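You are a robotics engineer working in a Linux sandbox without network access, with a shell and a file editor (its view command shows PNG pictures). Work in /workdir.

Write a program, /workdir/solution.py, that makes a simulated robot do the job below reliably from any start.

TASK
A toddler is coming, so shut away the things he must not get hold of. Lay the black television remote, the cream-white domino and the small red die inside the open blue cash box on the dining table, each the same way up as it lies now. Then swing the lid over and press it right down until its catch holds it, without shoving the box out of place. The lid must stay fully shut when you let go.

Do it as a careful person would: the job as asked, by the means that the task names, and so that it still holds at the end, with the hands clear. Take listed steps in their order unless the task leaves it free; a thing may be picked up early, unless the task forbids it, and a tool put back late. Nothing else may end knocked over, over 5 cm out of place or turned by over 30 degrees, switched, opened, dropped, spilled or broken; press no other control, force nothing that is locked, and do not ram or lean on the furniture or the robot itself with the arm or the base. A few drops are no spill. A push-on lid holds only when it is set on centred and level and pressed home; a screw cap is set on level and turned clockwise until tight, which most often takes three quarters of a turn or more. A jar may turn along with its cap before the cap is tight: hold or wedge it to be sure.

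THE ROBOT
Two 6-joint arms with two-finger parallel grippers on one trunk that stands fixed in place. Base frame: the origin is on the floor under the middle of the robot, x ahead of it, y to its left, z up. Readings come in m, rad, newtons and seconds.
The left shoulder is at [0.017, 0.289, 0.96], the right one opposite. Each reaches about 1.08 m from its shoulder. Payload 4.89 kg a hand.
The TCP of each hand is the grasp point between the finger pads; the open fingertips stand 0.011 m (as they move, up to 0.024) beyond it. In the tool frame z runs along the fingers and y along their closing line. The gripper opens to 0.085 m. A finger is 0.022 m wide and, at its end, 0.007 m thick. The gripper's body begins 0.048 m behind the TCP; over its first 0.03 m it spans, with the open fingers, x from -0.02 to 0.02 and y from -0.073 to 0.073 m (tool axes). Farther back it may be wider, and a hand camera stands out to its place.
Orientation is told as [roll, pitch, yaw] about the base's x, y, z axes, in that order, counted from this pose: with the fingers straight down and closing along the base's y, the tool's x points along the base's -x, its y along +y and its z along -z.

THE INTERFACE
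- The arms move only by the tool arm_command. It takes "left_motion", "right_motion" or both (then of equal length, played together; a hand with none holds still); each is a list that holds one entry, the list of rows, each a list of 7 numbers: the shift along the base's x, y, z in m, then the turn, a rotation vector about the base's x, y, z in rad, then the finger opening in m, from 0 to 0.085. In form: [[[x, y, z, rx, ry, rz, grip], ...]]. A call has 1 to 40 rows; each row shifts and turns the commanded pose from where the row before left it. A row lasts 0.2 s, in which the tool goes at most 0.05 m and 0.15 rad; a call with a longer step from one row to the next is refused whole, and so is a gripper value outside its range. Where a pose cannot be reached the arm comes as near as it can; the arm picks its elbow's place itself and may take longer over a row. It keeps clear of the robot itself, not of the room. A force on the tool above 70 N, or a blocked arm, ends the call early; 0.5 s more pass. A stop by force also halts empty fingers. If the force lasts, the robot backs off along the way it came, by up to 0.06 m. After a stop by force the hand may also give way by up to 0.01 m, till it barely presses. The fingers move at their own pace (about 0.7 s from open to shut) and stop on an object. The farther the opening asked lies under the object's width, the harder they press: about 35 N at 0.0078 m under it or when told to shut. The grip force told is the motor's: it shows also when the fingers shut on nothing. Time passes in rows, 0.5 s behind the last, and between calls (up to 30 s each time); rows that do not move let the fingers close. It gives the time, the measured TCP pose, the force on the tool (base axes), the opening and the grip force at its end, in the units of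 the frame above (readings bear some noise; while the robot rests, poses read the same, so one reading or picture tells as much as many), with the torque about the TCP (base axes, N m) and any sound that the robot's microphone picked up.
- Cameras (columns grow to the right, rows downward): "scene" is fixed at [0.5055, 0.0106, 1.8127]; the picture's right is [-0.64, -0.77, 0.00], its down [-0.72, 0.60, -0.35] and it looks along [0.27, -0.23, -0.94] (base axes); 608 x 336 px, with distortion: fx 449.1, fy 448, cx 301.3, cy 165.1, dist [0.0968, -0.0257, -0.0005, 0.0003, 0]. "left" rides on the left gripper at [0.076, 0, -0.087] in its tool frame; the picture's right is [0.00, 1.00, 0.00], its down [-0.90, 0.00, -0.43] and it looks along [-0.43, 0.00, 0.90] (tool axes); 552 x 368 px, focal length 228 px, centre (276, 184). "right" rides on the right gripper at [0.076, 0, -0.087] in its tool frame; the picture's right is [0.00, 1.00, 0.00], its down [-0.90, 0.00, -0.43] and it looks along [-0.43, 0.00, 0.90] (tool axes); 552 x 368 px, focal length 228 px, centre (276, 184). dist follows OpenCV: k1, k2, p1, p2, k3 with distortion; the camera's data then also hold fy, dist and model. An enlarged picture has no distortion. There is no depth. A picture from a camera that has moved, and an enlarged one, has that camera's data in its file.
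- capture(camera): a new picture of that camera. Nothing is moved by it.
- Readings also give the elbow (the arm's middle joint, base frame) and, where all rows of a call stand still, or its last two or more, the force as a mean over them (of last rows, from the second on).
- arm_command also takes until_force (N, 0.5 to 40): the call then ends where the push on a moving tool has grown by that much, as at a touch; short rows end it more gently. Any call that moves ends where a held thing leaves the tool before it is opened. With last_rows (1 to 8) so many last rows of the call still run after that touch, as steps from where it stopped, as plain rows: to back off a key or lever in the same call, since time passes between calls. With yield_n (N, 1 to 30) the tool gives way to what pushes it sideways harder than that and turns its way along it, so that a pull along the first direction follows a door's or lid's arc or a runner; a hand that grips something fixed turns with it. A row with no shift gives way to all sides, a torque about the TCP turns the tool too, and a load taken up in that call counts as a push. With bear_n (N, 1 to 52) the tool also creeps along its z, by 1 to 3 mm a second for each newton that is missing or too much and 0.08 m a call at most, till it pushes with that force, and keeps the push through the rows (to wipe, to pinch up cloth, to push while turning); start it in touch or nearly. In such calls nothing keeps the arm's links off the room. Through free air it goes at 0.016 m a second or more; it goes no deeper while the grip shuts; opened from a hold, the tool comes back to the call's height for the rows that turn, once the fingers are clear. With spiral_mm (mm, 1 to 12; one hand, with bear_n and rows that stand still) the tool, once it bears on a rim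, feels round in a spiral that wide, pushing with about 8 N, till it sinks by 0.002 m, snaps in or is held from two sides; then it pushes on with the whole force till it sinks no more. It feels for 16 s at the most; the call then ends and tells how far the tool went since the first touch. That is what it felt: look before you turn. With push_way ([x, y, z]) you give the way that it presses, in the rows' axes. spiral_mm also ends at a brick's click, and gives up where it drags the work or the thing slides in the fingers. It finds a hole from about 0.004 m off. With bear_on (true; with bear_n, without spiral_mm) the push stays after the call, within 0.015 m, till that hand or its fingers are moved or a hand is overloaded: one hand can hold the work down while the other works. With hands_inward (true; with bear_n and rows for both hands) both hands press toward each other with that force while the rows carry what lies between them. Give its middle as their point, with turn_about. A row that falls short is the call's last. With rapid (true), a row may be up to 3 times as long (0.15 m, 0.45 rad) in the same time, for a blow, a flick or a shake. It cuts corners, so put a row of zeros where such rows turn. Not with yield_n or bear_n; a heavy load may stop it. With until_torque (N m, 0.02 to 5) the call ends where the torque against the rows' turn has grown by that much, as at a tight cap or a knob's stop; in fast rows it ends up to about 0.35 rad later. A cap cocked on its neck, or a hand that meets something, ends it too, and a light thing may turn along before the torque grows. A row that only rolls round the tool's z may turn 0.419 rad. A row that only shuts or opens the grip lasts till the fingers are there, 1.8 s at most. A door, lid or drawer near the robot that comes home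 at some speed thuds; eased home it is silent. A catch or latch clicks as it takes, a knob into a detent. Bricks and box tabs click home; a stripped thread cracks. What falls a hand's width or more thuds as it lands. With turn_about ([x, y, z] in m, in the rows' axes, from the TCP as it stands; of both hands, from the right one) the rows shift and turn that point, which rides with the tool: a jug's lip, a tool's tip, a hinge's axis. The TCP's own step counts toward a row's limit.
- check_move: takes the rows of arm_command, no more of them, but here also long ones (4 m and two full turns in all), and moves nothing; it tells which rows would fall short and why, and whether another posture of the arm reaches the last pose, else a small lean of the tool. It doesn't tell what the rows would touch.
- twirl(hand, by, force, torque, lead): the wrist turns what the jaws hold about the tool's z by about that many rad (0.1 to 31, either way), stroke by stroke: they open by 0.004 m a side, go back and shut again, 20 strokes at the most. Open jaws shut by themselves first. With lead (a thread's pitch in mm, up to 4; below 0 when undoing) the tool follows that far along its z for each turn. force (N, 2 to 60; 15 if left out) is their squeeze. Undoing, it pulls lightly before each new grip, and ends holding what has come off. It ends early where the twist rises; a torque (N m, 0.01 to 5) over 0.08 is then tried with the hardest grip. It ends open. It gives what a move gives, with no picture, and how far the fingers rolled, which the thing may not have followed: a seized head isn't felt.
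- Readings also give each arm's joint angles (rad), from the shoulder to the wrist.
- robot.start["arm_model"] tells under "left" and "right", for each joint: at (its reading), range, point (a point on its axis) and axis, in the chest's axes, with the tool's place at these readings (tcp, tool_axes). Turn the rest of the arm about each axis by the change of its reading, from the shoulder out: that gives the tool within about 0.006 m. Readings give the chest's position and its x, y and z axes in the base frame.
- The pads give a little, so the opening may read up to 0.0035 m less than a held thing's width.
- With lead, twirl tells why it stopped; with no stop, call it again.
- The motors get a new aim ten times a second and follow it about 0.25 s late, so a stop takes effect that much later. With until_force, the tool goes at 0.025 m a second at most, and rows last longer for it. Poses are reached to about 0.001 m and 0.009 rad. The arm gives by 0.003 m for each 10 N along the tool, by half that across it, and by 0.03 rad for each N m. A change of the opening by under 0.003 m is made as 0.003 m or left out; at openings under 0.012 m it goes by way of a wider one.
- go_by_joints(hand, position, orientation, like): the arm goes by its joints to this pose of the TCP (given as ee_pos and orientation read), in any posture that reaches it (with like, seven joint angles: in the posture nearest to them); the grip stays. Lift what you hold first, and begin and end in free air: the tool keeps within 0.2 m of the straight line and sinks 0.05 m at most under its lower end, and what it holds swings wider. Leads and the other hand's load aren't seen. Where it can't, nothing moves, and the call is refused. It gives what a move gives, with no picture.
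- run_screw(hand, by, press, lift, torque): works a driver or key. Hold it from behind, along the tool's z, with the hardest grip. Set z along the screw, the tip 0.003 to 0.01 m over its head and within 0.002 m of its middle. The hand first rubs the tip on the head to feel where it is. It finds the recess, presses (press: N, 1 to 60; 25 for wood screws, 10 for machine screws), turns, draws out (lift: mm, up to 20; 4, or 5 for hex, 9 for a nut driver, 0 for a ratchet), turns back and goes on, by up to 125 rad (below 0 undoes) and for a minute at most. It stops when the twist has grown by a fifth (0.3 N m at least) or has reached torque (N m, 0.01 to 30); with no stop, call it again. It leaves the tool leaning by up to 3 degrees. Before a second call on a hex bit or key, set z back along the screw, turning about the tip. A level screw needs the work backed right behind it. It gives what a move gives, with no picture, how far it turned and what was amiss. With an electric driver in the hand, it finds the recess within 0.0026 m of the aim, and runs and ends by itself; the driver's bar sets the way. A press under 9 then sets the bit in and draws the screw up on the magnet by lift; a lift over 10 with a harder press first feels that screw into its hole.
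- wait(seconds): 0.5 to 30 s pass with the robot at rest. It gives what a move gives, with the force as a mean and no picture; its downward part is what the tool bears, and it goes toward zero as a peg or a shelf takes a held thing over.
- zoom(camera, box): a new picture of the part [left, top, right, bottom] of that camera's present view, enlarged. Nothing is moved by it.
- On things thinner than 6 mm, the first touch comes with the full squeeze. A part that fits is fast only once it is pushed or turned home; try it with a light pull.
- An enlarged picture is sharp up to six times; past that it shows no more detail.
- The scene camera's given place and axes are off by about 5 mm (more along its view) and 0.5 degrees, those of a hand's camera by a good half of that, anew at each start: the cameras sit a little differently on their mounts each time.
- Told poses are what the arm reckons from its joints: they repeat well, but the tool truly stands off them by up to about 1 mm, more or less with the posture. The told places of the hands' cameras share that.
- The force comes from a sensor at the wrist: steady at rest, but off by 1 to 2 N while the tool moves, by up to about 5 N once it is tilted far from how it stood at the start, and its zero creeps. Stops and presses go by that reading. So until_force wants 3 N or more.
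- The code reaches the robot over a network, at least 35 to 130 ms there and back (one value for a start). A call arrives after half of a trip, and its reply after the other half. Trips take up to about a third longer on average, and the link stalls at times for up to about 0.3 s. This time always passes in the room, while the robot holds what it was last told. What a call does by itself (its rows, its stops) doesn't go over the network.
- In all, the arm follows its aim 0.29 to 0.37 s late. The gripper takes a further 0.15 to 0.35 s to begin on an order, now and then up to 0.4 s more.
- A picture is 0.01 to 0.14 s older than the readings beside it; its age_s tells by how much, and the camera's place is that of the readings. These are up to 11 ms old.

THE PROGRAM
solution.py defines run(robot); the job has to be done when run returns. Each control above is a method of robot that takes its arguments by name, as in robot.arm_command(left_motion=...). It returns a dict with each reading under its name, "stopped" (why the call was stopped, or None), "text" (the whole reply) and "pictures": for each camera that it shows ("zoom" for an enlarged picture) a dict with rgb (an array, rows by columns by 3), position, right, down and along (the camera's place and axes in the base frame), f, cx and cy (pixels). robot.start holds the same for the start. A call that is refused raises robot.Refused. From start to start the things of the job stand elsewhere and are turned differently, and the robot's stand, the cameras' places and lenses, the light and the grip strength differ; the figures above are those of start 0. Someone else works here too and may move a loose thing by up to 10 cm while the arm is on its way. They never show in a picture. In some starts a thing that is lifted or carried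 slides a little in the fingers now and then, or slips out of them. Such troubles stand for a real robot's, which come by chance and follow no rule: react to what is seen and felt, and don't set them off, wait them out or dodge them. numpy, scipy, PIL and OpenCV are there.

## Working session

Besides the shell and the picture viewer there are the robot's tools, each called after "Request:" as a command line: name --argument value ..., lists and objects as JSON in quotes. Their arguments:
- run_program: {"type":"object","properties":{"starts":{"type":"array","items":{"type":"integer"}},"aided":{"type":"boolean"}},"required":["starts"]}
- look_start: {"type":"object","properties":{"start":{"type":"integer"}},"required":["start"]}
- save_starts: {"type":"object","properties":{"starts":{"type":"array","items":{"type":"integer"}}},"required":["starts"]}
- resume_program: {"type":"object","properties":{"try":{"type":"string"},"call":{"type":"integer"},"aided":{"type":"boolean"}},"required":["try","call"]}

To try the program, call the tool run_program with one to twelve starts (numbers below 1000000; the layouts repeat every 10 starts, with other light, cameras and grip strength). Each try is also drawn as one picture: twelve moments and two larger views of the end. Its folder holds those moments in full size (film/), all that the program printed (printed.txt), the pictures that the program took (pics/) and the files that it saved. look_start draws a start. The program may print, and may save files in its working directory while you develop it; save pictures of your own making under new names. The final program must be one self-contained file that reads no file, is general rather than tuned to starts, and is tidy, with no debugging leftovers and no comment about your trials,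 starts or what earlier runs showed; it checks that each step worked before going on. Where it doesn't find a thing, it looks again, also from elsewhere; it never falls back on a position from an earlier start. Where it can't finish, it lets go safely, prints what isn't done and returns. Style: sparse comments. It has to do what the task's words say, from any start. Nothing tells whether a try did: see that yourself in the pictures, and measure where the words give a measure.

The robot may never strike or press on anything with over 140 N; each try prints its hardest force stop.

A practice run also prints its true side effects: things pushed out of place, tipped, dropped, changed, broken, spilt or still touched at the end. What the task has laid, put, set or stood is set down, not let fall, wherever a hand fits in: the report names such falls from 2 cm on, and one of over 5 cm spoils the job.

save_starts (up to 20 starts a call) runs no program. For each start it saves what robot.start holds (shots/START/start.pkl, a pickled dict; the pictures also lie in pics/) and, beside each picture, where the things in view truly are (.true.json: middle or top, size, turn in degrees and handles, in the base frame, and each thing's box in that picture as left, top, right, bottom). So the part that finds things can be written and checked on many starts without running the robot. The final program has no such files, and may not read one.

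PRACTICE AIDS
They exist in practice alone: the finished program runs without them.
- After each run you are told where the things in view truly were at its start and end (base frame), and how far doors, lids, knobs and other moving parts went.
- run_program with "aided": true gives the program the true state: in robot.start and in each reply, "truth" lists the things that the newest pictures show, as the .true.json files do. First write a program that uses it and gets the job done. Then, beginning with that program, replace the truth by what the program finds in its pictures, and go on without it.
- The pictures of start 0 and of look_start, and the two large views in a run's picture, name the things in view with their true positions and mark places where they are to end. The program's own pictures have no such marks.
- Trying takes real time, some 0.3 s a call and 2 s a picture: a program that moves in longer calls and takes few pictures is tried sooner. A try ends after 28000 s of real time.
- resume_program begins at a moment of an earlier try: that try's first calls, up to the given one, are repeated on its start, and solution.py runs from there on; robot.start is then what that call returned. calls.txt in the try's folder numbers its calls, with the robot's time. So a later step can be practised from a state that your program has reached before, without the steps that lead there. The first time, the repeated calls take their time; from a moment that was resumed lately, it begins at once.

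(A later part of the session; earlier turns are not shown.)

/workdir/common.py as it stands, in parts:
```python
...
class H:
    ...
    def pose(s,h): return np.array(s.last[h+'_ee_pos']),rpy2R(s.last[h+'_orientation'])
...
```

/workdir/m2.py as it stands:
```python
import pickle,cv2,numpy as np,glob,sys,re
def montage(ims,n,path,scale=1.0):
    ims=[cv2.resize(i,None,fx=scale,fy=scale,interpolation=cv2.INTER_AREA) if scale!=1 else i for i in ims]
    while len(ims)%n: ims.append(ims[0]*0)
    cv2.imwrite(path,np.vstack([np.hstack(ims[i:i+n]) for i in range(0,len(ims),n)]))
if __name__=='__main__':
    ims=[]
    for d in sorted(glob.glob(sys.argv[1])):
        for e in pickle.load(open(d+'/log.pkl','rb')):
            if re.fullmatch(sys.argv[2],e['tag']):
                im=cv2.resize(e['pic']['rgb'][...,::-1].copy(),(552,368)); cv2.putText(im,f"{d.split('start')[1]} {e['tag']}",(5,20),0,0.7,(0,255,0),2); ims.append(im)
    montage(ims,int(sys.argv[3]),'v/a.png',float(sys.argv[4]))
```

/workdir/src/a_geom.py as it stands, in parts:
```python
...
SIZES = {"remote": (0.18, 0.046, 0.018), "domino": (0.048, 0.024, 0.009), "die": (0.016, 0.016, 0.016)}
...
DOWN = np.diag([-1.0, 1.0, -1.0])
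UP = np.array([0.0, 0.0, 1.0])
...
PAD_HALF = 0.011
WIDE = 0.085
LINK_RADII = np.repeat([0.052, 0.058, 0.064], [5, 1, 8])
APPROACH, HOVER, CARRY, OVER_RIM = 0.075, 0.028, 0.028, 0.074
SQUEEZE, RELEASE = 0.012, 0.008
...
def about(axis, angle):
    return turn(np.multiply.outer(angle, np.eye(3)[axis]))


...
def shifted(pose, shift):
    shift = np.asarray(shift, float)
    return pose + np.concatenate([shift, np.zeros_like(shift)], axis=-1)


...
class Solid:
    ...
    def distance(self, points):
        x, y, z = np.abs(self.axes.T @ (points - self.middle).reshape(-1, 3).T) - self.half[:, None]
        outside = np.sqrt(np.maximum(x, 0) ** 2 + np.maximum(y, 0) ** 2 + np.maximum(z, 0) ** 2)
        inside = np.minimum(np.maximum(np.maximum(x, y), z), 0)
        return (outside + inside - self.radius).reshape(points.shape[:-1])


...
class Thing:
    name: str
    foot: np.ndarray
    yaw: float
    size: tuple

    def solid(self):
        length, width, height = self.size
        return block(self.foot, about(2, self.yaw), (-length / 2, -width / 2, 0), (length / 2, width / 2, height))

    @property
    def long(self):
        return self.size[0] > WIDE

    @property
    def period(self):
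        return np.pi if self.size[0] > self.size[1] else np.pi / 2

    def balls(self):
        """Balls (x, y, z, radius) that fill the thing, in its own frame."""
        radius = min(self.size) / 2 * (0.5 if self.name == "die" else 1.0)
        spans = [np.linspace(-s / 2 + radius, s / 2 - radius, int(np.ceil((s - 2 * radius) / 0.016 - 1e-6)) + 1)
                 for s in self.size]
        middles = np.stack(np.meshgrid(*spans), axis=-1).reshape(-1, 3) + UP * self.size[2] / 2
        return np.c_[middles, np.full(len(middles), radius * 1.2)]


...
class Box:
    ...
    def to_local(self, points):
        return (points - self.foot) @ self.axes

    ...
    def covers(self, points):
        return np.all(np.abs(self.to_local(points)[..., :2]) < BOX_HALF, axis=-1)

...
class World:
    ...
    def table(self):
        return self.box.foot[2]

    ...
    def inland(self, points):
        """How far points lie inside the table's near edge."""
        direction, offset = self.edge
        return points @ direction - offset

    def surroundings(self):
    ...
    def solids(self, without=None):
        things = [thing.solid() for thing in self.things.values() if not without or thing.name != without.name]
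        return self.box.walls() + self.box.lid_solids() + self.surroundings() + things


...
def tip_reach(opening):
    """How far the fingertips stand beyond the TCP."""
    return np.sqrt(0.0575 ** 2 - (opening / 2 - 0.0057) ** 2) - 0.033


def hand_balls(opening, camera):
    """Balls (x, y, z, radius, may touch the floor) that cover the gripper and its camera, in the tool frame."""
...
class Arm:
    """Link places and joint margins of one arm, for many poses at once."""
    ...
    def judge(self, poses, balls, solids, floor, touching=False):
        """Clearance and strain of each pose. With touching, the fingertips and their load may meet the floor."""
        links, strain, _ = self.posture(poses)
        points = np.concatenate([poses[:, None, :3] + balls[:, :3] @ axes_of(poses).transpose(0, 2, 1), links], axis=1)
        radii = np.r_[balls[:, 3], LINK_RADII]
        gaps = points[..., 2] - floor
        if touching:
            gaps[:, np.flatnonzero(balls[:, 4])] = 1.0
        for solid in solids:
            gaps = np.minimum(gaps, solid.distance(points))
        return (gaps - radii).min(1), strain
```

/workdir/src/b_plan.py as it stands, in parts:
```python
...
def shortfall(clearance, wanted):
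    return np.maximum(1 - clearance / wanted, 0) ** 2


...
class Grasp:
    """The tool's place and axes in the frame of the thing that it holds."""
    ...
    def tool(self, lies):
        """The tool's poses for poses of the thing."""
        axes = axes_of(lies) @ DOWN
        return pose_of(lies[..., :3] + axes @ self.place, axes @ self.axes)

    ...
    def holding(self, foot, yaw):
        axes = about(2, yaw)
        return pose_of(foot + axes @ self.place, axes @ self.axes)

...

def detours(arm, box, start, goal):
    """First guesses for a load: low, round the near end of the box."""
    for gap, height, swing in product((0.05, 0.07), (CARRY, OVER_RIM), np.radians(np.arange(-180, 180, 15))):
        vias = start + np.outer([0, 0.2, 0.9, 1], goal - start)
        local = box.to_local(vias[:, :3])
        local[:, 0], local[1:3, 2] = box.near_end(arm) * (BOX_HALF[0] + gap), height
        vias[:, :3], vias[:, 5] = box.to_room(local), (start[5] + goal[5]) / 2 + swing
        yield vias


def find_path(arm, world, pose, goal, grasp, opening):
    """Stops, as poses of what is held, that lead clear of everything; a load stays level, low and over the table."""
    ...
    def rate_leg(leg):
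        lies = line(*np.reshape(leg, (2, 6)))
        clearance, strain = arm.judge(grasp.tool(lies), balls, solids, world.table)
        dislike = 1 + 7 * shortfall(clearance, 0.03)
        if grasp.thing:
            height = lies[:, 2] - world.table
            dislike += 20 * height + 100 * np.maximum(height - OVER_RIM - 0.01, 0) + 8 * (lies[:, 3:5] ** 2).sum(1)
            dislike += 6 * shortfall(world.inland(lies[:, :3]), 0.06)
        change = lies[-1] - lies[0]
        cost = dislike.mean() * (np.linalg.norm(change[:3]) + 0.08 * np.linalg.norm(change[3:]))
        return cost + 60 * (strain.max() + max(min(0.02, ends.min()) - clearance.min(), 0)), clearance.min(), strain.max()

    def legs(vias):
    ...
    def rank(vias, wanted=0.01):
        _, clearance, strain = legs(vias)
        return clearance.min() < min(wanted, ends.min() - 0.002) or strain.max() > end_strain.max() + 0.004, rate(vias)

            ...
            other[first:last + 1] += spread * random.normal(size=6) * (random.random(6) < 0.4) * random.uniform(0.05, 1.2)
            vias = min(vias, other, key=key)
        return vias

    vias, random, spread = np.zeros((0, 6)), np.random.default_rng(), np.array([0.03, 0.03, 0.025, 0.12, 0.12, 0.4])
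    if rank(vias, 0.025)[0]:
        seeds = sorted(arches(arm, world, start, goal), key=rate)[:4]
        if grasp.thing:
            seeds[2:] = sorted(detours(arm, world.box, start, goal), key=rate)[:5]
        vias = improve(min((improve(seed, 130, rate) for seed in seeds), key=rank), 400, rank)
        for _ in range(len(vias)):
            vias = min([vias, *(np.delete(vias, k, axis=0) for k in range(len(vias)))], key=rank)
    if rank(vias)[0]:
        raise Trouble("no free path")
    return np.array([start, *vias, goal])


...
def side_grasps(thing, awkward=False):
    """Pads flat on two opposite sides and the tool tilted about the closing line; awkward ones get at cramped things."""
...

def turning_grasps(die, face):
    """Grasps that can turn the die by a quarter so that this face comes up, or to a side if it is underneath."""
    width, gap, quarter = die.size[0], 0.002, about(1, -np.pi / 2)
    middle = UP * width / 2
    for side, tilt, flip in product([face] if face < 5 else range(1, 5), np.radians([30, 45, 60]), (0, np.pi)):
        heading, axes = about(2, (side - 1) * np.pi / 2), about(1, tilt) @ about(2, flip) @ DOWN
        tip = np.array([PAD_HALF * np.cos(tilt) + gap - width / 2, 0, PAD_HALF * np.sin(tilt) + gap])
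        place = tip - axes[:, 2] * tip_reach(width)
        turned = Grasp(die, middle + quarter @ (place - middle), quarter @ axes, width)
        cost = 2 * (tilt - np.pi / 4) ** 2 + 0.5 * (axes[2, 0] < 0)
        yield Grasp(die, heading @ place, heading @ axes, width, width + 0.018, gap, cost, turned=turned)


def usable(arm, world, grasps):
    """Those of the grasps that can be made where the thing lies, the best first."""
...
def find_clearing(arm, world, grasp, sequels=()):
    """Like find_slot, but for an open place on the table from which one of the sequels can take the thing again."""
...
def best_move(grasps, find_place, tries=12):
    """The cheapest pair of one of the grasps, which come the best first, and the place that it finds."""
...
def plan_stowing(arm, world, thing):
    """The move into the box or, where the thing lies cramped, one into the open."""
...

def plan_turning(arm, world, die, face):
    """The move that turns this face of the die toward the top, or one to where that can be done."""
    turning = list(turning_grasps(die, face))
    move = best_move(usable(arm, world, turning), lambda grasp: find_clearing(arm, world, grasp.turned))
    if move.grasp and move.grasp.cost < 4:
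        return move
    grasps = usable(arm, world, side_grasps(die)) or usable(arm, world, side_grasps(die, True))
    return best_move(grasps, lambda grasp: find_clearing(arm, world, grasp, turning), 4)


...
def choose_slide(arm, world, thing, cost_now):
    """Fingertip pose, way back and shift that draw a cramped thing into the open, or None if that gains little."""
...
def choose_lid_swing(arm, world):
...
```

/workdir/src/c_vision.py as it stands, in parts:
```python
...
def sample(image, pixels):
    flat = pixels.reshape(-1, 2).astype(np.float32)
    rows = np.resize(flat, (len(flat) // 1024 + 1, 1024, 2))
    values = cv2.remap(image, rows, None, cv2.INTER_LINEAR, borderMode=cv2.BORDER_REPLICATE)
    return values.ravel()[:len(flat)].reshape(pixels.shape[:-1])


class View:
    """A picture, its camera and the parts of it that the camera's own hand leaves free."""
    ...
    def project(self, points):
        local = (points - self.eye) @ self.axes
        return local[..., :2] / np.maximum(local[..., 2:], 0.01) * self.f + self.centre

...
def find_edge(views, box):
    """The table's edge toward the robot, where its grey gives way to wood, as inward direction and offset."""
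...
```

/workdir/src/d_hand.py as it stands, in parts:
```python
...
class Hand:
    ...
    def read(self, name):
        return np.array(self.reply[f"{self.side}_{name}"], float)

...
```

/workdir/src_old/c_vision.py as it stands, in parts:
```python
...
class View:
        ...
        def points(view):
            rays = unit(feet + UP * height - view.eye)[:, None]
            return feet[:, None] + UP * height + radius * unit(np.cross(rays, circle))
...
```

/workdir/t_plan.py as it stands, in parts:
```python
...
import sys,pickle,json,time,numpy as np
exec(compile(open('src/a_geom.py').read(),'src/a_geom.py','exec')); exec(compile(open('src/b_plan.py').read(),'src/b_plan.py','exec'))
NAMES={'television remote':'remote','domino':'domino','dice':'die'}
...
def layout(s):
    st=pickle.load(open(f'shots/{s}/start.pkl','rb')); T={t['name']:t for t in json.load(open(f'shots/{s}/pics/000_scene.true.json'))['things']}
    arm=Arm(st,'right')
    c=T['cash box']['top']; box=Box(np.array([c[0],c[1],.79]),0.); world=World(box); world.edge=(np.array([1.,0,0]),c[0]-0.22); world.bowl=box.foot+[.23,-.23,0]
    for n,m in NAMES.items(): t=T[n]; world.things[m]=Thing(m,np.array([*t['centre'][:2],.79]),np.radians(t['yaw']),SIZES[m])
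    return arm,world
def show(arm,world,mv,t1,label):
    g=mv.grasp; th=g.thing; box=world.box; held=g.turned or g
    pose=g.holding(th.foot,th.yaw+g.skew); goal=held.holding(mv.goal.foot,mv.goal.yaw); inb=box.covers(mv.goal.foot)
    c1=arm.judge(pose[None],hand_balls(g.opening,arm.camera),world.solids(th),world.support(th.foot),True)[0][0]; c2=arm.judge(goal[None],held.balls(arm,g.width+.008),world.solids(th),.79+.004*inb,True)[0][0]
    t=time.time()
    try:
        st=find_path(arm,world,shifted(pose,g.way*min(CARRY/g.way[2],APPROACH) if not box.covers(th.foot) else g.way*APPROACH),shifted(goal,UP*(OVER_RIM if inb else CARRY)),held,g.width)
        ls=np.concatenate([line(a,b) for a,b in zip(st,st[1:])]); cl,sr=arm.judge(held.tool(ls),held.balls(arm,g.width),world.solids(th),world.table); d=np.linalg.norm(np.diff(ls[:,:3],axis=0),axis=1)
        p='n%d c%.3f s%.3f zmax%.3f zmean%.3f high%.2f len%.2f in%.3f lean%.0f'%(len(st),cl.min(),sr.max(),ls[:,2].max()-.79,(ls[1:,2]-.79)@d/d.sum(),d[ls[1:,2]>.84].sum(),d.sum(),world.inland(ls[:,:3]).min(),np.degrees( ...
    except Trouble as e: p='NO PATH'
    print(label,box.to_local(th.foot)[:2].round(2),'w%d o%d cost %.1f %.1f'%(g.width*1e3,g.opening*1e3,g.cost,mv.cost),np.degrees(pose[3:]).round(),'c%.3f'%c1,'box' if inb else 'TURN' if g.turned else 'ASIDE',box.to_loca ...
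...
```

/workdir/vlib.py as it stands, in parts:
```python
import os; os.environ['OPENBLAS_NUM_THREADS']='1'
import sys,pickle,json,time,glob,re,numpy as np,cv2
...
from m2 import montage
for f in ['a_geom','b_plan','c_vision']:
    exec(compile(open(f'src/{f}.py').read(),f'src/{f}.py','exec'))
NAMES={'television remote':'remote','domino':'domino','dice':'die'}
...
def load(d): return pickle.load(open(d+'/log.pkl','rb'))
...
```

```bash
cd /workdir && grep -H -i "left the tool\|slip" runs/0*/printed.txt | cut -c1-220; ls runs; cat t_mc.py; cat runs/011_start50/events.txt | grep -v "touch\|confirm" | cut -c1-250 | head -40
```

```text
runs/008_start24/printed.txt:  TROUBLE stopped in row 6 (right hand): the held thing left the tool; the commanded pose is now the measured one 0.0346 31.1 [ 0.817 -0.289  0.876 -0.236 -0.467 -0.471] : [-0.0001, 0.0001, 0
runs/008_start24/printed.txt:stopped in row 6 (right hand): the held thing left the tool; the commanded pose is now the measured one
runs/009_start29/printed.txt:  TROUBLE stopped in row 15 (right hand): the held thing left the tool; the commanded pose is now the measured one 0.004 159.5 [ 0.849 -0.339  1.03   0.356 -0.037 -0.422]
runs/009_start30/printed.txt:  TROUBLE stopped in row 6 (right hand): the held thing left the tool; the commanded pose is now the measured one 0.0344 33.4 [ 0.829 -0.338  0.876  0.512 -0.07   1.43 ]
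runs/009_start32/printed.txt:  TROUBLE stopped in row 15 (right hand): the held thing left the tool; the commanded pose is now the measured one 0.0035 142.3 [ 0.892 -0.25   1.068 -0.023 -0.088  1.396]
runs/011_start50/printed.txt:Setback: stopped in row 4 (right hand): the held thing left the tool; the commanded pose is now the measured one
runs/011_start50/printed.txt:Setback: stopped in row 8 (right hand): the held thing left the tool; the commanded pose is now the measured one
runs/012_start54/printed.txt:Setback: stopped in row 6 (right hand): the held thing left the tool; the commanded pose is now the measured one
runs/012_start62/printed.txt:Setback: stopped in row 25 (right hand): the held thing left the tool; the commanded pose is now the measured one
runs/012_start63/printed.txt:Setback: stopped in row 22 (right hand): the held thing left the tool; the commanded pose is now the measured one
002_start1
003_start1
004_start1
005_start1
006_start2
007_start2
008_start20
008_start21
008_start23
008_start24
008_start25
009_start26
009_start27
009_start28
009_start29
009_start30
009_start31
009_start32
009_start33
009_start34
009_start35
010_start36
010_start37
010_start38
010_start39
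010_start40
010_start41
010_start42
010_start43
010_start44
010_start45
010_start46
010_start47
011_start50
011_start52
012_start51
012_start53
012_start54
012_start55
012_start56
012_start57
012_start58
012_start59
012_start60
012_start61
012_start62
012_start63
013_start54
from t_plan import *
rng=np.random.default_rng(int(sys.argv[1])); import collections; C=collections.Counter()
for s in range(int(sys.argv[1]),10,2):
    arm,world=layout(s)
    for n in SIZES:
        th0=world.things[n]
        for k in range(5):
            while True:
                a=rng.uniform(0,6.28); th=replace(th0,foot=th0.foot+(k>0)*rng.uniform(0.04,0.1)*np.array([np.cos(a),np.sin(a),0]),yaw=th0.yaw+(k>0)*rng.normal()*0.3)
                if k==0 or room_round(th,th.foot[None],np.array([th.yaw]),world.solids(th))[0]>0.005 and world.inland(th.foot)>0.02 and not world.box.covers(th.foot): break
            world.things[n]=th; mv=plan_stowing(arm,world,th)
            kind='none' if mv.grasp is None else 'direct' if world.box.covers(mv.goal.foot) else 'aside'
            C[n,kind]+=1
            if kind=='none' or mv.grasp.cost>3.5 or mv.cost>5:
                sl=choose_slide(arm,world,th,min(mv.cost,50))
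                c=mv.grasp and arm.judge(mv.grasp.holding(th.foot,th.yaw+mv.grasp.skew)[None],hand_balls(mv.grasp.opening,arm.camera),world.solids(th),.79,True)[0][0].round(3)
                print(s,n,k,world.box.to_local(th.foot)[:2].round(3),round(np.degrees(wrap(th.yaw,th.period))),kind,mv.grasp and round(mv.grasp.cost,1),round(mv.cost,1),'c',c,'slide',sl and sl[2].round(2),flush=True)
        world.things[n]=th0
        mv=plan_direct(arm,world,replace(th0,foot=world.box.to_room([-0.05,-0.42,0]),yaw=0.)); world.things[n]=mv.goal
print(sorted(C.items()))
 16    40 read_die -> (1, [(0, 1)])
 16    40 survey -> [ 0.8801 -0.0803  0.7875] -0.001 lid 104.7 bowl [ 1.1121 -0.3123  0.7875] | ['remote [ 0.8335 -0.304   0.7875] 82', 'domino [ 0.7397 -0.2228  0.7875] -55', 'die [ 0.8059 -0.4265  0.7875] 19'] {'remote': True, 'domino': True, 'die'
 16    40 take remote [ 0.8335 -0.304   0.7875] 82 w0.046 o0.064 cost 1.0 skew 0.0 turn False pose [ 0.8304 -0.3248  0.8155  0.5181 -0.0758  1.4255]
 25    59 recover stopped in row 4 (right hand): the held thing left the tool; the commanded pose is now the measured one pose [ 0.829  -0.332   0.8432  0.5213 -0.0776  1.4213] width 0.0343
 40    91 survey -> [ 0.8801 -0.0797  0.7871] -0.002 lid 104.7 bowl [ 1.1041 -0.3117  0.7871] | ['remote [ 0.8318 -0.3067  0.7871] 82', 'domino [ 0.7396 -0.2227  0.7871] -54', 'die [ 0.8061 -0.4265  0.7871] 16'] {'remote': True, 'domino': True, 'die'
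 42    98 wrong_face -> 0
 42    98 take remote [ 0.8318 -0.3067  0.7871] 82 w0.046 o0.064 cost 1.1 skew 0.0 turn False pose [ 0.8288 -0.3276  0.8151  0.5185 -0.0731  1.4308]
 51   117 take -> 0.0459
 51   117 lay remote [ 0.8661 -0.0864  0.7911] -0
 61   144 lay -> 
 63   147 check_box -> ['domino [ 0.7396 -0.2227  0.7871] -54', 'die [ 0.8061 -0.4265  0.7871] 16', 'remote [ 0.8653 -0.0865  0.7911] 0']
 63   147 take domino [ 0.7396 -0.2227  0.7871] -54 w0.024 o0.042 cost 2.2 skew 0.0 turn False pose [ 0.7508 -0.2383  0.8147  0.5315  0.3819  2.1939]
 74   172 take -> 0.024
 74   172 lay domino [ 0.9401 -0.4997  0.7871] 255
 80   186 lay -> 
 80   186 take domino [ 0.9401 -0.4997  0.7871] 255 w0.048 o0.066 cost 0.0 skew 0.0 turn False pose [ 0.9382 -0.4991  0.812  -0.0452 -0.1686 -0.2618]
 89   204 take -> 0.0481
 89   204 lay domino [ 0.8306 -0.0349  0.7911] 179
 99   233 lay -> 
101   239 check_box -> ['die [ 0.8061 -0.4265  0.7871] 16', 'remote [ 0.8655 -0.087   0.7911] -0', 'domino [ 0.8308 -0.0355  0.7911] 180']
101   239 take die [ 0.8061 -0.4265  0.7871] 16 w0.016 o0.034 cost 0.7 skew 0.0 turn False pose [ 0.8085 -0.4349  0.8161  0.6698  0.1967 -1.2852]
112   260 take -> 0.0159
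112   260 lay die [ 0.8164 -0.1363  0.7911] 180
113   265 recover stopped in row 8 (right hand): the held thing left the tool; the commanded pose is now the measured one pose [ 0.802  -0.4384  0.8457  0.5941  0.3966 -0.9533] width 0.0043
128   296 survey -> [ 0.8799 -0.0801  0.7871] 6.282 lid 104.5 bowl [ 1.1039 -0.3121  0.7871] | ['remote [ 0.8658 -0.0874  0.7911] 0', 'domino [ 0.8314 -0.0358  0.7911] 179', 'die [ 0.7858 -0.4104  0.7871] -20'] {'remote': True, 'domino': True, 'die':
132   306 read_die -> (5, [(0, 6), (0, 6)])
132   306 wrong_face -> 5
132   306 take die [ 0.7862 -0.4095  0.7871] 5 w0.016 o0.034 cost 0.5 skew 0.0 turn True pose [ 0.7879 -0.4301  0.8108  1.0436  0.0867 -1.4879]
141   326 take -> 0.0159
141   326 lay die [ 0.7899 -0.4101  0.7871] 30
149   349 lay -> 
162   383 read_die -> (1, [(0, 5), (0, 5), (4, 2), (0, 5), (3, 6), (2, 3), (1, 1)])
162   383 wrong_face -> 1
162   383 take die [ 0.7889 -0.4124  0.7871] 16 w0.016 o0.034 cost 1.0 skew 0.0 turn True pose [ 0.804  -0.4081  0.8158 -0.1423  0.5039 -2.8664]
172   410 take -> 0.0159
172   410 lay die [ 0.7899 -0.4101  0.7871] 105
179   428 lay -> 
181   434 read_die -> (0, [(0, 1)])
181   434 wrong_face -> 0
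181   434 take die [ 0.7892 -0.4105  0.7871] 104 w0.016 o0.034 cost 0.7 skew 0.0 turn False pose [ 0.7912 -0.419   0.8161  0.6788  0.1633 -1.3348]
```

```bash
cd /workdir && cp -r src src_old/src_013 && python - <<'E'
def sub(path, pairs):
    s=open(path).read()
    for a,b in pairs:
        assert s.count(a)==1,(path,a,s.count(a))
        s=s.replace(a,b)
    open(path,'w').write(s)

sub('src/a_geom.py',[
("APPROACH, HOVER, CARRY, OVER_RIM = 0.075, 0.028, 0.028, 0.074","APPROACH, HOVER, OVER_RIM = 0.075, 0.028, 0.074"),
('''    def balls(self):
        """Balls (x, y, z, radius) that fill''','''    @property
    def carry(self):
        """How high it is carried over the table."""
        return 0.028 if self.long else 0.015

    def balls(self):
        """Balls (x, y, z, radius) that fill'''),
('''        """Clearance and strain of each pose. With touching, the fingertips and their load may meet the floor."""''',
 '''        """Clearance and strain of each pose. Fingertips and load may come near the floor and, with touching, meet it."""'''),
('''        gaps = points[..., 2] - floor
        if touching:
            gaps[:, np.flatnonzero(balls[:, 4])] = 1.0
        for solid in solids:
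            gaps = np.minimum(gaps, solid.distance(points))
        return (gaps - radii).min(1), strain
''','''        gaps, low = points[..., 2] - floor - radii, np.flatnonzero(balls[:, 4])
        gaps[:, low] = 1.0 if touching else 2 * gaps[:, low]
        for solid in solids:
            gaps = np.minimum(gaps, solid.distance(points) - radii)
        return gaps.min(1), strain
'''),
])

sub('src/b_plan.py',[
('def detours(arm, box, start, goal):','def detours(arm, box, start, goal, carry):'),
('product((0.05, 0.07), (CARRY, OVER_RIM)','product((0.04, 0.06), (carry, OVER_RIM)'),
('detours(arm, world.box, start, goal)','detours(arm, world.box, start, goal, grasp.thing.carry)'),
('''            dislike += 20 * height + 100 * np.maximum(height - OVER_RIM - 0.01, 0) + 8 * (lies[:, 3:5] ** 2).sum(1)
            dislike += 6 * shortfall(world.inland(lies[:, :3]), 0.06)
''','''            dislike += 20 * np.abs(height - grasp.thing.carry) + 100 * np.maximum(height - OVER_RIM - 0.01, 0)
            dislike += 8 * (lies[:, 3:5] ** 2).sum(1) + 10 * shortfall(world.inland(lies[:, :3]), 0.08)
'''),
('''        return cost + 60 * (strain.max() + max(min(0.02, ends.min()) - clearance.min(), 0)), clearance.min(), strain.max()
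''','''        # Close to an end that is tight itself, the path may be as tight.
        apart = np.linalg.norm(lies[:, None, :3] - [start[:3], goal[:3]], axis=-1)
        excused = (ends - 0.002 + 0.15 * apart).min(1)
        cost += 60 * (strain.max() + max((np.minimum(excused, 0.02) - clearance).max(), 0))
        return cost, clearance[clearance < excused].min(initial=1), strain.max()
'''),
('clearance.min() < min(wanted, ends.min() - 0.002) or','clearance.min() < wanted or'),
('''def turning_grasps(die, face):
    """Grasps that can turn the die by a quarter so that this face comes up, or to a side if it is underneath."""
    width, gap, quarter = die.size[0], 0.002, about(1, -np.pi / 2)
    middle = UP * width / 2
    for side, tilt, flip in product([face] if face < 5 else range(1, 5), np.radians([30, 45, 60]), (0, np.pi)):
        heading, axes = about(2, (side - 1) * np.pi / 2), about(1, tilt) @ about(2, flip) @ DOWN
        tip = np.array([PAD_HALF * np.cos(tilt) + gap - width / 2, 0, PAD_HALF * np.sin(tilt) + gap])
        place = tip - axes[:, 2] * tip_reach(width)
        turned = Grasp(die, middle + quarter @ (place - middle), quarter @ axes, width)
        cost = 2 * (tilt - np.pi / 4) ** 2 + 0.5 * (axes[2, 0] < 0)
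        yield Grasp(die, heading @ place, heading @ axes, width, width + 0.018, gap, cost, turned=turned)
''','''def turning_grasps(thing, face):
    """Grasps that can turn the thing by a quarter so that this face comes up, or to its front if it is underneath."""
    height, gap, quarter = thing.size[2], 0.002, about(1, -np.pi / 2)
    sides = [face] if face < 5 else range(1, 5) if thing.name == "die" else (2, 4)
    for side, tilt, flip in product(sides, np.radians([30, 45, 60]), (0, np.pi)):
        length, width = thing.size[1 - side % 2], thing.size[side % 2]
        heading, axes = about(2, (side - 1) * np.pi / 2), about(1, tilt) @ about(2, flip) @ DOWN
        tip = np.array([PAD_HALF * np.cos(tilt) + gap - length / 2, 0, PAD_HALF * np.sin(tilt) + gap])
        place = tip - axes[:, 2] * tip_reach(width)
        turned = Grasp(replace(thing, size=(height, width, length)),
                       UP * length / 2 + quarter @ (place - UP * height / 2), quarter @ axes, width)
        cost = 2 * (tilt - np.pi / 4) ** 2 + 0.5 * (axes[2, 0] < 0)
        yield Grasp(thing, heading @ place, heading @ axes, width, width + 0.018, gap, cost, turned=turned)
'''),
('''def plan_turning(arm, world, die, face):
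    """The move that turns this face of the die toward the top, or one to where that can be done."""
    turning = list(turning_grasps(die, face))
    move = best_move(usable(arm, world, turning), lambda grasp: find_clearing(arm, world, grasp.turned))
    if move.grasp and move.grasp.cost < 4:
        return move
    grasps = usable(arm, world, side_grasps(die)) or usable(arm, world, side_grasps(die, True))
''','''def plan_turning(arm, world, thing, face):
    """The move that turns this face of the die or the domino toward the top, or one to where that can be done."""
    turning = list(turning_grasps(thing, face))
    move = best_move(usable(arm, world, turning), lambda grasp: find_clearing(
        arm, world, grasp.turned, list(turning_grasps(grasp.turned.thing, 1)) if face == 5 else ()))
    if move.grasp and move.grasp.cost < 4:
        return move
    grasps = usable(arm, world, side_grasps(thing)) or usable(arm, world, side_grasps(thing, True))
'''),
])
s=open('t_plan.py').read().replace('CARRY/g.way','th.carry/g.way').replace('else CARRY','else th.carry'); open('t_plan.py','w').write(s)
E
(python t_plan.py 0 > a.txt 2>&1 & python t_plan.py 1 > b.txt 2>&1; wait); cat a.txt b.txt | sort -s -k1,1n | cut -c1-230
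```

```text
0 remote [-0.05 -0.22] w46 o64 cost 1.0 1.3 [30. -4. 82.] c0.036 box [-0.014 -0.006] [ -0. -30.  -0.] c0.014 | n6 c0.020 s0.000 zmax0.093 zmean0.077 high0.44 len0.51 in0.036 lean12 t 1.7 3.3
0 domino [-0.14 -0.14] w24 o41 cost 1.6 3.6 [ 47.  37. -52.] c0.017 ASIDE [ 0.06 -0.42] [  58.  -16. -105.] c0.016 | n2 c0.023 s0.000 zmax0.015 zmean0.015 high0.00 len0.32 in0.096 lean0 t 2.5 2.8
0 domino [ 0.06 -0.42] w48 o66 cost 0.0 1.0 [ -3. -10. -15.] c0.043 box [-0.049  0.045] [-10.  -0. -90.] c0.010 | n4 c0.020 s0.000 zmax0.078 zmean0.057 high0.40 len0.62 in0.035 lean6 t 1.5 3.3
0 die [-0.07 -0.35] w16 o34 cost 0.6 1.8 [ 38.  13. -71.] c0.031 box [-0.059 -0.056] [-40.   0.  90.] c0.009 | n5 c0.020 s0.000 zmax0.078 zmean0.063 high0.41 len0.48 in0.055 lean6 t 1.7 3.3
1 remote [ 0.   -0.29] w46 o64 cost 0.0 0.6 [  0.  -0. -53.] c0.038 ASIDE [-0.03 -0.42] [  0.  -0. -45.] c0.042 | n2 c0.043 s0.000 zmax0.028 zmean0.028 high0.00 len0.14 in0.190 lean0 t 5.2 0.0
1 remote [-0.03 -0.42] w46 o64 cost 1.6 1.8 [-21. -21. -45.] c0.030 box [-0.011 -0.005] [  0. -30.   0.] c0.015 | n5 c0.019 s0.000 zmax0.084 zmean0.072 high0.58 len0.66 in0.039 lean8 t 2.6 3.4
1 domino [-0.01 -0.14] w24 o41 cost 1.1 2.1 [45.  4. 95.] c0.017 ASIDE [-0.06 -0.33] [ 43. -12.  75.] c0.018 | n2 c0.028 s0.000 zmax0.015 zmean0.015 high0.00 len0.18 in0.160 lean0 t 2.3 0.0
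1 domino [-0.06 -0.33] w48 o66 cost 0.0 3.6 [ -3. -10. -15.] c0.043 box [-0.054  0.044] [-10.  -1. -82.] c0.005 | n4 c0.021 s0.000 zmax0.080 zmean0.063 high0.34 len0.46 in0.051 lean10 t 1.7 3.1
1 die [-0.13 -0.17] w16 o34 cost 0.8 2.9 [ 43.  14. -72.] c0.020 box [-0.053 -0.056] [-44.  -8. 100.] c0.007 | n6 c0.020 s0.000 zmax0.090 zmean0.066 high0.34 len0.45 in0.053 lean23 t 0.6 3.4
2 remote [-0.14 -0.34] w46 o64 cost 1.8 2.0 [ 21.  21. 135.] c0.038 box [-0.011 -0.005] [ -0. -30.  -0.] c0.015 | n5 c0.020 s0.000 zmax0.085 zmean0.072 high0.47 len0.57 in0.037 lean10 t 3.6 4.5
2 domino NONE
2 die [ 0.1  -0.42] w16 o34 cost 0.1 0.8 [ -6.  -8. -40.] c0.035 box [-0.066  0.044] [-10.  -0. -90.] c0.011 | n4 c0.020 s0.000 zmax0.083 zmean0.049 high0.35 len0.70 in0.033 lean16 t 1.5 3.3
3 remote [-0.04 -0.34] w46 o64 cost 1.6 1.8 [29. -8. 75.] c0.038 box [-0.011 -0.005] [  0. -30.   0.] c0.015 | n6 c0.019 s0.000 zmax0.090 zmean0.071 high0.44 len0.58 in0.033 lean16 t 3.1 3.4
3 domino [-0.18 -0.26] w48 o66 cost 0.3 3.9 [  -7.    8. -139.] c0.029 box [-0.054  0.044] [-10.  -1. -82.] c0.005 | n6 c0.020 s0.000 zmax0.080 zmean0.056 high0.32 len0.43 in0.038 lean9 t 1.4 3.2
3 die [ 0.07 -0.32] w16 o34 cost 0.1 3.4 [  3. -15.  10.] c0.025 box [-0.069 -0.054] [ -13.    8. -123.] c0.005 | n4 c0.021 s0.000 zmax0.078 zmean0.061 high0.37 len0.52 in0.047 lean12 t 0.6 3.2
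4 remote [-0.03 -0.28] w46 o64 cost 1.8 2.0 [-14. -27. -27.] c0.017 box [-0.011 -0.005] [ -0. -30.  -0.] c0.015 | n6 c0.020 s0.000 zmax0.091 zmean0.074 high0.54 len0.61 in0.038 lean11 t 2.8 3.3
4 domino [-0.14 -0.16] w48 o66 cost 0.5 1.0 [ 25. -17.  56.] c0.023 ASIDE [-0.09 -0.3 ] [ 21. -21.  45.] c0.034 | n2 c0.021 s0.000 zmax0.015 zmean0.015 high0.00 len0.15 in0.079 lean0 t 2.8 0.0
4 domino [-0.09 -0.3 ] w48 o66 cost 0.1 3.8 [ 7. -7. 45.] c0.043 box [-0.055  0.044] [-10.  -1. -82.] c0.005 | n4 c0.020 s0.000 zmax0.082 zmean0.067 high0.33 len0.42 in0.059 lean13 t 1.8 3.3
4 die [ 0.05 -0.37] w16 o34 cost 0.7 2.6 [ 40.   1. -89.] c0.031 box [-0.061 -0.055] [-40.  -4.  96.] c0.007 | n4 c0.019 s0.000 zmax0.098 zmean0.054 high0.34 len0.66 in0.029 lean32 t 1.5 4.4
5 remote [-0.13 -0.26] w46 o64 cost 1.5 2.1 [-2. 30.  4.] c0.025 box [-0.011 -0.005] [ -0. -30. 180.] c0.015 | n6 c0.020 s0.000 zmax0.094 zmean0.081 high0.62 len0.66 in0.033 lean12 t 1.9 3.7
5 domino [-0.1  -0.34] w48 o66 cost 0.1 3.6 [ -8.  -7. -49.] c0.031 box [-0.054  0.044] [-10.  -1. -82.] c0.005 | n4 c0.020 s0.000 zmax0.079 zmean0.064 high0.36 len0.46 in0.051 lean9 t 2.1 3.7
5 die [-0.08 -0.4 ] w16 o34 cost 0.6 2.6 [ 38.  12. -73.] c0.031 box [-0.06  -0.054] [-40.  -5.  97.] c0.007 | n6 c0.020 s0.000 zmax0.078 zmean0.059 high0.40 len0.51 in0.054 lean5 t 1.4 3.4
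6 remote [-0.05 -0.42] w46 o64 cost 0.9 1.2 [ -2. -30.  -4.] c0.020 box [-0.011 -0.005] [ -0. -30.  -0.] c0.015 | n6 c0.019 s0.000 zmax0.091 zmean0.076 high0.58 len0.65 in0.030 lean5 t 1.2 4.1
6 domino [-0.14 -0.32] w48 o66 cost 0.0 2.2 [-1. 10.  4.] c0.043 box [-0.051  0.043] [-10.  -1.  96.] c0.009 | n4 c0.021 s0.000 zmax0.079 zmean0.062 high0.33 len0.43 in0.053 lean25 t 1.4 3.6
6 die [-0.04 -0.17] w16 o34 cost 0.9 2.5 [  42.  -17. -112.] c0.019 box [-0.055 -0.056] [-45.  -4.  95.] c0.008 | n5 c0.019 s0.000 zmax0.092 zmean0.059 high0.27 len0.46 in0.018 lean22 t 0.6 3.2
7 remote [-0.14 -0.2 ] w46 o64 cost 1.1 1.5 [ 28.  11. 111.] c0.038 box [-0.014 -0.007] [  0. -30.   0.] c0.013 | n4 c0.018 s0.000 zmax0.088 zmean0.074 high0.32 len0.36 in0.018 lean2 t 1.8 3.0
7 domino [ 0.01 -0.16] w48 o66 cost 1.4 1.9 [ 37.   8. 102.] c0.016 ASIDE [-0.03 -0.3 ] [ 36. -10.  75.] c0.031 | n2 c0.016 s0.000 zmax0.015 zmean0.015 high0.00 len0.14 in0.190 lean0 t 2.4 0.0
7 domino [-0.03 -0.3 ] w48 o66 cost 0.1 1.1 [-10.   3.  75.] c0.043 box [-0.049  0.044] [-10.   0.  90.] c0.010 | n4 c0.020 s0.000 zmax0.085 zmean0.058 high0.29 len0.49 in0.040 lean21 t 1.6 3.6
7 die [-0.16 -0.4 ] w16 o34 cost 0.6 1.9 [-14.  38.  20.] c0.031 box [-0.059 -0.056] [-40.  -0.  90.] c0.009 | n6 c0.021 s0.000 zmax0.081 zmean0.062 high0.35 len0.46 in0.055 lean8 t 1.6 3.3
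8 remote [ 0.03 -0.32] w46 o64 cost 1.1 1.4 [ 30.   5. 100.] c0.038 box [-0.014 -0.007] [ -0. -30.  -0.] c0.014 | n6 c0.017 s0.000 zmax0.090 zmean0.074 high0.53 len0.63 in0.033 lean7 t 2.3 5.0
8 domino [-0.09 -0.27] w48 o66 cost 0.0 1.0 [  2. -10.  12.] c0.043 box [-0.049  0.044] [-10.   0. -90.] c0.010 | n4 c0.021 s0.000 zmax0.080 zmean0.067 high0.33 len0.40 in0.051 lean10 t 1.7 4.1
8 die [-0.18 -0.27] w16 o34 cost 0.6 1.9 [ 36.  18. -64.] c0.031 box [-0.061 -0.056] [-40.   0.  90.] c0.009 | n6 c0.020 s0.000 zmax0.082 zmean0.063 high0.29 len0.40 in0.042 lean26 t 1.6 3.3
9 remote [-0.06 -0.34] w46 o64 cost 1.0 1.3 [30. -2. 86.] c0.038 box [-0.014 -0.006] [ -0. -30.  -0.] c0.014 | n5 c0.018 s0.000 zmax0.093 zmean0.075 high0.50 len0.57 in0.034 lean10 t 3.2 3.5
9 domino [ 0.04 -0.17] w24 o41 cost 1.5 2.2 [  51.  -13. -104.] c0.017 ASIDE [-0.09 -0.3 ] [ 51.  14. -75.] c0.021 | n2 c0.019 s0.000 zmax0.015 zmean0.015 high0.00 len0.17 in0.130 lean0 t 2.7 0.0
9 domino [-0.09 -0.3 ] w48 o66 cost 0.0 1.0 [-3. 10. 15.] c0.043 box [-0.046  0.044] [-10.  -0.  90.] c0.011 | n4 c0.020 s0.000 zmax0.078 zmean0.063 high0.37 len0.47 in0.038 lean17 t 1.8 4.2
9 die [ 0.03 -0.39] w16 o34 cost 0.8 1.9 [-37. -15. 112.] c0.027 box [-0.058 -0.056] [-40.   0.  90.] c0.009 | n6 c0.020 s0.000 zmax0.081 zmean0.056 high0.39 len0.61 in0.055 lean10 t 1.3 3.3
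```

```bash
cd /workdir && grep -v "touch\|confirm" runs/011_start52/events.txt | cut -c1-250 | head -14;  grep -v "touch\|confirm" runs/012_start62/events.txt | cut -c1-250 | head -14; cat > t_2.py <<'E'
from t_plan import *
arm,world=layout(2)
mv=plan_stowing(arm,world,world.things['remote']); world.things['remote']=mv.goal
th=world.things['domino']; print(world.box.foot, world.box.to_local(th.foot), np.degrees(th.yaw))
out=[]
for g in side_grasps(th,True):
    pose=g.holding(th.foot,th.yaw+g.skew); B=g.balls(arm,g.opening)
    c,s=arm.judge(pose[None],B,world.solids(th),.79,True)
    out.append((c[0]-5*s[0],c[0],s[0],g.width,g.opening,np.degrees(g.kind[1]),g.kind[2],np.degrees(pose[3:]).round()))
for o in sorted(out,key=lambda o:-o[0])[:12]: print(o)
t=time.time(); print(choose_slide(arm,world,th,12), time.time()-t)
E
python t_2.py
```

```text
 15    37 read_die -> (1, [(0, 1)])
 15    37 survey -> [ 0.8807 -0.0309  0.7896] -0.000 lid 104.9 bowl [ 1.1127 -0.2629  0.7896] | ['remote [ 0.7404 -0.3712  0.7896] -45', 'domino [ 0.9427 -0.2036  0.7896] -87', 'die [ 0.9766 -0.4528  0.7896] -38'] {'remote': True, 'domino': True, 'di
 15    37 take remote [ 0.7404 -0.3712  0.7896] -45 w0.046 o0.064 cost 1.8 skew 0.0 turn False pose [ 0.7658 -0.3967  0.8176  0.3708  0.3697  2.3547]
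 24    60 take -> 0.046
 24    60 lay remote [ 0.8694 -0.0358  0.7936] 180
 32    84 lay -> 
 34    86 check_box -> ['domino [ 0.9427 -0.2036  0.7896] -87', 'die [ 0.9766 -0.4528  0.7896] -38', 'remote [ 0.8679 -0.0365  0.7936] 180']
 34    86 slide domino [ 0.9427 -0.2036  0.7896] -87 [-0.0707 -0.0707  0.    ]
 56   142 survey -> [ 0.8808 -0.0304  0.7894] 6.283 lid 104.9 bowl [ 1.1048 -0.2624  0.7894] | ['remote [ 0.8691 -0.0374  0.7934] 179', 'domino [ 0.8733 -0.2723  0.7894] -88', 'die [ 0.9782 -0.4539  0.7894] -42'] {'remote': True, 'domino': True, 'die
 58   148 wrong_face -> 0
 58   148 take domino [ 0.8733 -0.2723  0.7894] -88 w0.048 o0.066 cost 0.1 skew 0.0 turn False pose [ 0.8713 -0.2724  0.8143  0.0056 -0.1744  0.0322]
 67   165 take -> 0.0481
 67   165 lay domino [0.826  0.014  0.7934] 548
 75   190 lay -> 
 16    39 read_die -> (1, [(0, 1)])
 16    39 survey -> [ 0.8799 -0.0307  0.788 ] 0.002 lid 104.7 bowl [ 1.1119 -0.2627  0.788 ] | ['remote [ 0.7412 -0.3713  0.788 ] -46', 'domino [ 0.9426 -0.2027  0.788 ] -86', 'die [ 0.9773 -0.4521  0.788 ] 49'] {'remote': True, 'domino': True, 'die'
 16    39 take remote [ 0.7412 -0.3713  0.788 ] -46 w0.046 o0.064 cost 1.7 skew 0.0 turn False pose [ 0.7662 -0.3972  0.816   0.3771  0.3632  2.3374]
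 25    61 take -> 0.0464
 25    61 lay remote [ 0.8685 -0.0356  0.792 ] 180
 34    89 lay -> 
 36    91 check_box -> ['domino [ 0.9426 -0.2027  0.788 ] -86', 'die [ 0.9773 -0.4521  0.788 ] 49', 'remote [ 0.8663 -0.036   0.792 ] 179']
 36    91 slide domino [ 0.9426 -0.2027  0.788 ] -86 [-0.0707 -0.0707  0.    ]
 58   146 survey -> [ 0.88   -0.0319  0.789 ] 0.001 lid 104.5 bowl [ 1.104  -0.2639  0.789 ] | ['remote [ 0.8681 -0.0361  0.793 ] 179', 'domino [ 0.8725 -0.2737  0.789 ] -86', 'die [ 0.9792 -0.4546  0.789 ] 50'] {'remote': True, 'domino': True, 'die'
 60   153 wrong_face -> 0
 60   153 take domino [ 0.8725 -0.2737  0.789 ] -86 w0.048 o0.066 cost 0.1 skew 0.0 turn False pose [ 0.8705 -0.2739  0.8139  0.0108 -0.1742  0.0617]
 69   168 take -> 0.0481
 69   168 lay domino [0.825  0.0139 0.793 ] 187
 77   193 lay -> 
[ 0.88 -0.03  0.79] [ 0.063 -0.172  0.   ] 93.0
(np.float64(-0.016656502278058656), np.float64(-0.016656502278058656), np.float64(0.0), 0.048, np.float64(0.066), np.float64(-52.50000000000001), 1, array([  3., -52.,   3.]))
(np.float64(-0.016656502278058656), np.float64(-0.016656502278058656), np.float64(0.0), 0.048, np.float64(0.058), np.float64(-52.50000000000001), 1, array([  3., -52.,   3.]))
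(np.float64(-0.01744708904730169), np.float64(-0.01744708904730169), np.float64(0.0), 0.048, np.float64(0.066), np.float64(-52.50000000000001), 0, array([  3., -52.,   3.]))
(np.float64(-0.01744708904730169), np.float64(-0.01744708904730169), np.float64(0.0), 0.048, np.float64(0.058), np.float64(-52.50000000000001), 0, array([  3., -52.,   3.]))
(np.float64(-0.019466039921299902), np.float64(-0.019466039921299902), np.float64(0.0), 0.024, np.float64(0.041999999999999996), np.float64(-7.499999999999999), 1, array([ 7.,  0., 93.]))
(np.float64(-0.019466039921299902), np.float64(-0.019466039921299902), np.float64(0.0), 0.024, np.float64(0.034), np.float64(-7.499999999999999), 1, array([ 7.,  0., 93.]))
(np.float64(-0.02133466353740998), np.float64(-0.02133466353740998), np.float64(0.0), 0.048, np.float64(0.066), np.float64(-52.50000000000001), -1, array([  3., -52.,   3.]))
(np.float64(-0.02133466353740998), np.float64(-0.02133466353740998), np.float64(0.0), 0.048, np.float64(0.058), np.float64(-52.50000000000001), -1, array([  3., -52.,   3.]))
(np.float64(-0.021378745471525316), np.float64(-0.021378745471525316), np.float64(0.0), 0.024, np.float64(0.034), np.float64(-14.999999999999998), 1, array([15.,  1., 93.]))
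(np.float64(-0.021378745471525316), np.float64(-0.021378745471525316), np.float64(0.0), 0.024, np.float64(0.034), np.float64(14.999999999999998), -1, array([ 15.,   1., -87.]))
(np.float64(-0.021883749400397202), np.float64(-0.021883749400397202), np.float64(0.0), 0.024, np.float64(0.034), np.float64(-7.499999999999999), 0, array([ 7.,  0., 93.]))
(np.float64(-0.021883749400397202), np.float64(-0.021883749400397202), np.float64(0.0), 0.024, np.float64(0.034), np.float64(7.499999999999999), 0, array([  7.,   0., -87.]))
(array([ 0.93795143, -0.20704857,  0.82462179,  0.49365366, -0.49365366,  0.78539816]), array([-0.01825614, -0.01825614,  0.04281853]), array([-0.07071068, -0.07071068,  0.        ])) 1.648693323135376
```

```bash
cd /workdir && cat > t_3.py <<'E'
from t_plan import *
for s in [int(a) for a in sys.argv[1:]]:
    arm,world=layout(s)
    for n in SIZES:
      for k in range(3):
        mv=plan_stowing(arm,world,world.things[n])
        if mv.grasp is None: break
        g=mv.grasp; th=g.thing; box=world.box
        if box.covers(mv.goal.foot):
            pose=g.holding(th.foot,th.yaw+g.skew); goal=g.holding(mv.goal.foot,mv.goal.yaw)
            st=find_path(arm,world,shifted(pose,g.way*th.carry/g.way[2]),shifted(goal,UP*OVER_RIM),g,g.width)
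            print(s,n)
            for p in st: print('   ',box.to_local(p[:3]).round(3),np.degrees(p[3:]).round(),'tool',np.degrees(g.tool(p)[3:]).round(), arm.judge(g.tool(p)[None],g.balls(arm,g.width),world.solids(th),.79)[0].round(3))
        world.things[n]=mv.goal
        if world.box.covers(mv.goal.foot): break
    ps,op=choose_lid_swing(arm,world); print('swing',np.degrees(ps[[0,-2],3:]).round(), arm.judge(ps,hand_balls(WIDE,arm.camera),world.surroundings(),.79)[0].min())
E
(python t_3.py 4 > a.txt 2>&1 & python t_3.py 6 > b.txt 2>&1; wait); cat a.txt b.txt
```

```text
4 remote
    [-0.031 -0.276  0.028] [  0.   0. 153.] tool [-14. -27. -27.] [0.022]
    [-0.156 -0.261  0.067] [ 14.  -7. 113.] tool [-15. -18. -70.] [0.024]
    [-0.18  -0.208  0.087] [ 14.  -9. 104.] tool [-16. -15. -79.] [0.022]
    [-0.188 -0.003  0.08 ] [  9.  -3. 102.] tool [-20.  -9. -80.] [0.021]
    [-0.183  0.028  0.089] [  6.  -3. 104.] tool [-24. -10. -77.] [0.028]
    [-0.011 -0.005  0.078] [  0.   0. 180.] tool [ -0. -30.  -0.] [0.03]
4 domino
    [-0.091 -0.301  0.015] [ -0.   0. 135.] tool [ 7. -7. 45.] [0.028]
    [-0.172 -0.157  0.072] [  2. -10. 101.] tool [  4. -20.  11.] [0.031]
    [-0.158 -0.062  0.082] [-3. -8. 71.] tool [ -6. -18. -19.] [0.029]
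    [-0.055  0.044  0.078] [0. 0. 8.] tool [-10.  -1. -82.] [0.034]
4 die
    [ 0.054 -0.376  0.015] [  -0.   -0. -179.] tool [ 40.   1. -89.] [0.028]
    [-0.148 -0.365  0.021] [ -2. -20. -60.] tool [-21.  15.  26.] [0.037]
    [-0.158 -0.309  0.072] [ 7. -8. 26.] tool [-30. -24. 112.] [0.03]
    [-0.163 -0.145  0.084] [ 10. -13.  30.] tool [-26. -31. 115.] [0.025]
    [-0.173 -0.055  0.087] [-5. -7. 26.] tool [-41. -24. 115.] [0.031]
    [-0.061 -0.055  0.078] [0. 0. 6.] tool [-40.  -4.  96.] [0.026]
swing [[  0. -20.   0.]
 [-38. -22.   7.]] 0.0427649480113195
6 remote
    [-0.053 -0.415  0.028] [  0.   0. 176.] tool [ -2. -30.  -4.] [0.045]
    [-0.144 -0.319  0.069] [ -2.   7. 244.] tool [24. -6. 62.] [0.054]
    [-0.176 -0.285  0.08 ] [  4.  -6. 261.] tool [ 34. -10.  83.] [0.021]
    [-0.189 -0.014  0.086] [ -7.  -5. 254.] tool [ 22. -13.  76.] [0.022]
    [-0.011 -0.005  0.078] [  0.   0. 180.] tool [ -0. -30.  -0.] [0.034]
6 domino
    [-0.136 -0.324  0.015] [  0.  -0. -86.] tool [-1. 10.  4.] [0.028]
    [-0.179 -0.182  0.043] [  0. -19. -61.] tool [ -5. -11.  28.] [0.025]
    [-0.169 -0.054  0.084] [ -0. -21. -56.] tool [ -6. -13.  33.] [0.027]
    [-0.051  0.043  0.078] [0. 0. 6.] tool [-10.  -1.  96.] [0.035]
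6 die
    [-0.045 -0.179  0.015] [  -0.    0. -112.] tool [  42.  -17. -112.] [0.026]
    [-0.169 -0.182  0.154] [  6. -32. -41.] tool [ 33.   6. -31.] [0.029]
    [-0.174 -0.076  0.144] [ -1. -31.  32.] tool [-23.   9.  25.] [0.041]
    [-0.055 -0.056  0.078] [ 0.  0. 95.] tool [-45.  -4.  95.] [0.025]
swing [[  0. -20.   0.]
 [-38. -22.   7.]] 0.05536021370712682
```

```bash
cd /workdir && cat vlib.py; cat > v14.py <<'E'
import os; os.environ['OPENBLAS_NUM_THREADS']='1'
import pickle,glob,re,json,sys,numpy as np,cv2
for f in ('a_geom','b_plan','c_vision'): exec(open(f'src/{f}.py').read())
from m2 import montage
rows=[]
for d in sorted(glob.glob('runs/01[12]_*')):
    s=int(d.split('start')[1]); L=[e for e in pickle.load(open(d+'/log.pkl','rb')) if e['tag']=='survey'][:6]
    arm=Arm(pickle.load(open(f'shots/{s%10}/start.pkl','rb')),'right')
    ev=re.search(r'survey -> \[(.*?)\] (\S+)',open(d+'/events.txt').read()); box=Box(np.array(ev.group(1).split(),float),float(ev.group(2)))
    views=[View(e['pic'],arm,e['width']) for e in L]; edge=find_edge(views,box); dirn,off=edge
    side=np.cross(UP,dirn); o=box.foot+dirn*(off-box.foot@dirn)
    ys=np.arange(-0.7,0.5,0.004); out=[]
    for h in (0.09,):
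        P=o+ys[None,:,None]*side+np.arange(0,-0.16,-0.004)[:,None,None]*dirn+UP*h
        li=np.array([np.where(sample(v.free,v.project(P))>0.9,sample(v.rgb[...,1],v.project(P))/np.percentile(v.rgb[...,1],75),0) for v in views])
        li.sort(0); out+= [li[-1],li[-2]]
    im=np.clip(np.hstack(out)*255,0,255).astype(np.uint8); im=cv2.resize(im,None,fx=2.5,fy=2.5); cv2.putText(im,str(s),(2,20),0,0.6,255,2); rows.append(im)
cv2.imwrite('v/a.png',np.vstack(rows))
E
python v14.py
```

```text
import os; os.environ['OPENBLAS_NUM_THREADS']='1'
import sys,pickle,json,time,glob,re,numpy as np,cv2
np.set_printoptions(suppress=True,linewidth=180,precision=4)
from m2 import montage
for f in ['a_geom','b_plan','c_vision']:
    exec(compile(open(f'src/{f}.py').read(),f'src/{f}.py','exec'))
NAMES={'television remote':'remote','domino':'domino','dice':'die'}
INV={v:k for k,v in NAMES.items()}
def load(d): return pickle.load(open(d+'/log.pkl','rb'))
def true_box(T):
    b=T.get('cash box_top') or T['cash box']; c=b.get('top') or b['centre']
    return Box(np.array([c[0],c[1],0.79]),0.)
def true_thing(T,m):
    t=T[INV[m]]; return Thing(m,np.array([*t['centre'][:2],t['foot_top_z'][0]]),np.radians(t['yaw']),SIZES[m])
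ARM=Arm(pickle.load(open('shots/0/start.pkl','rb')),'right')Traceback (most recent call last):
  File "/workdir/v14.py", line 7, in <module>
    s=int(d.split('start')[1]); L=[e for e in pickle.load(open(d+'/log.pkl','rb')) if e['tag']=='survey'][:6]
                                                          ~~~~^^^^^^^^^^^^^^^^^^^
FileNotFoundError: [Errno 2] No such file or directory: 'runs/012_start62/log.pkl'
```

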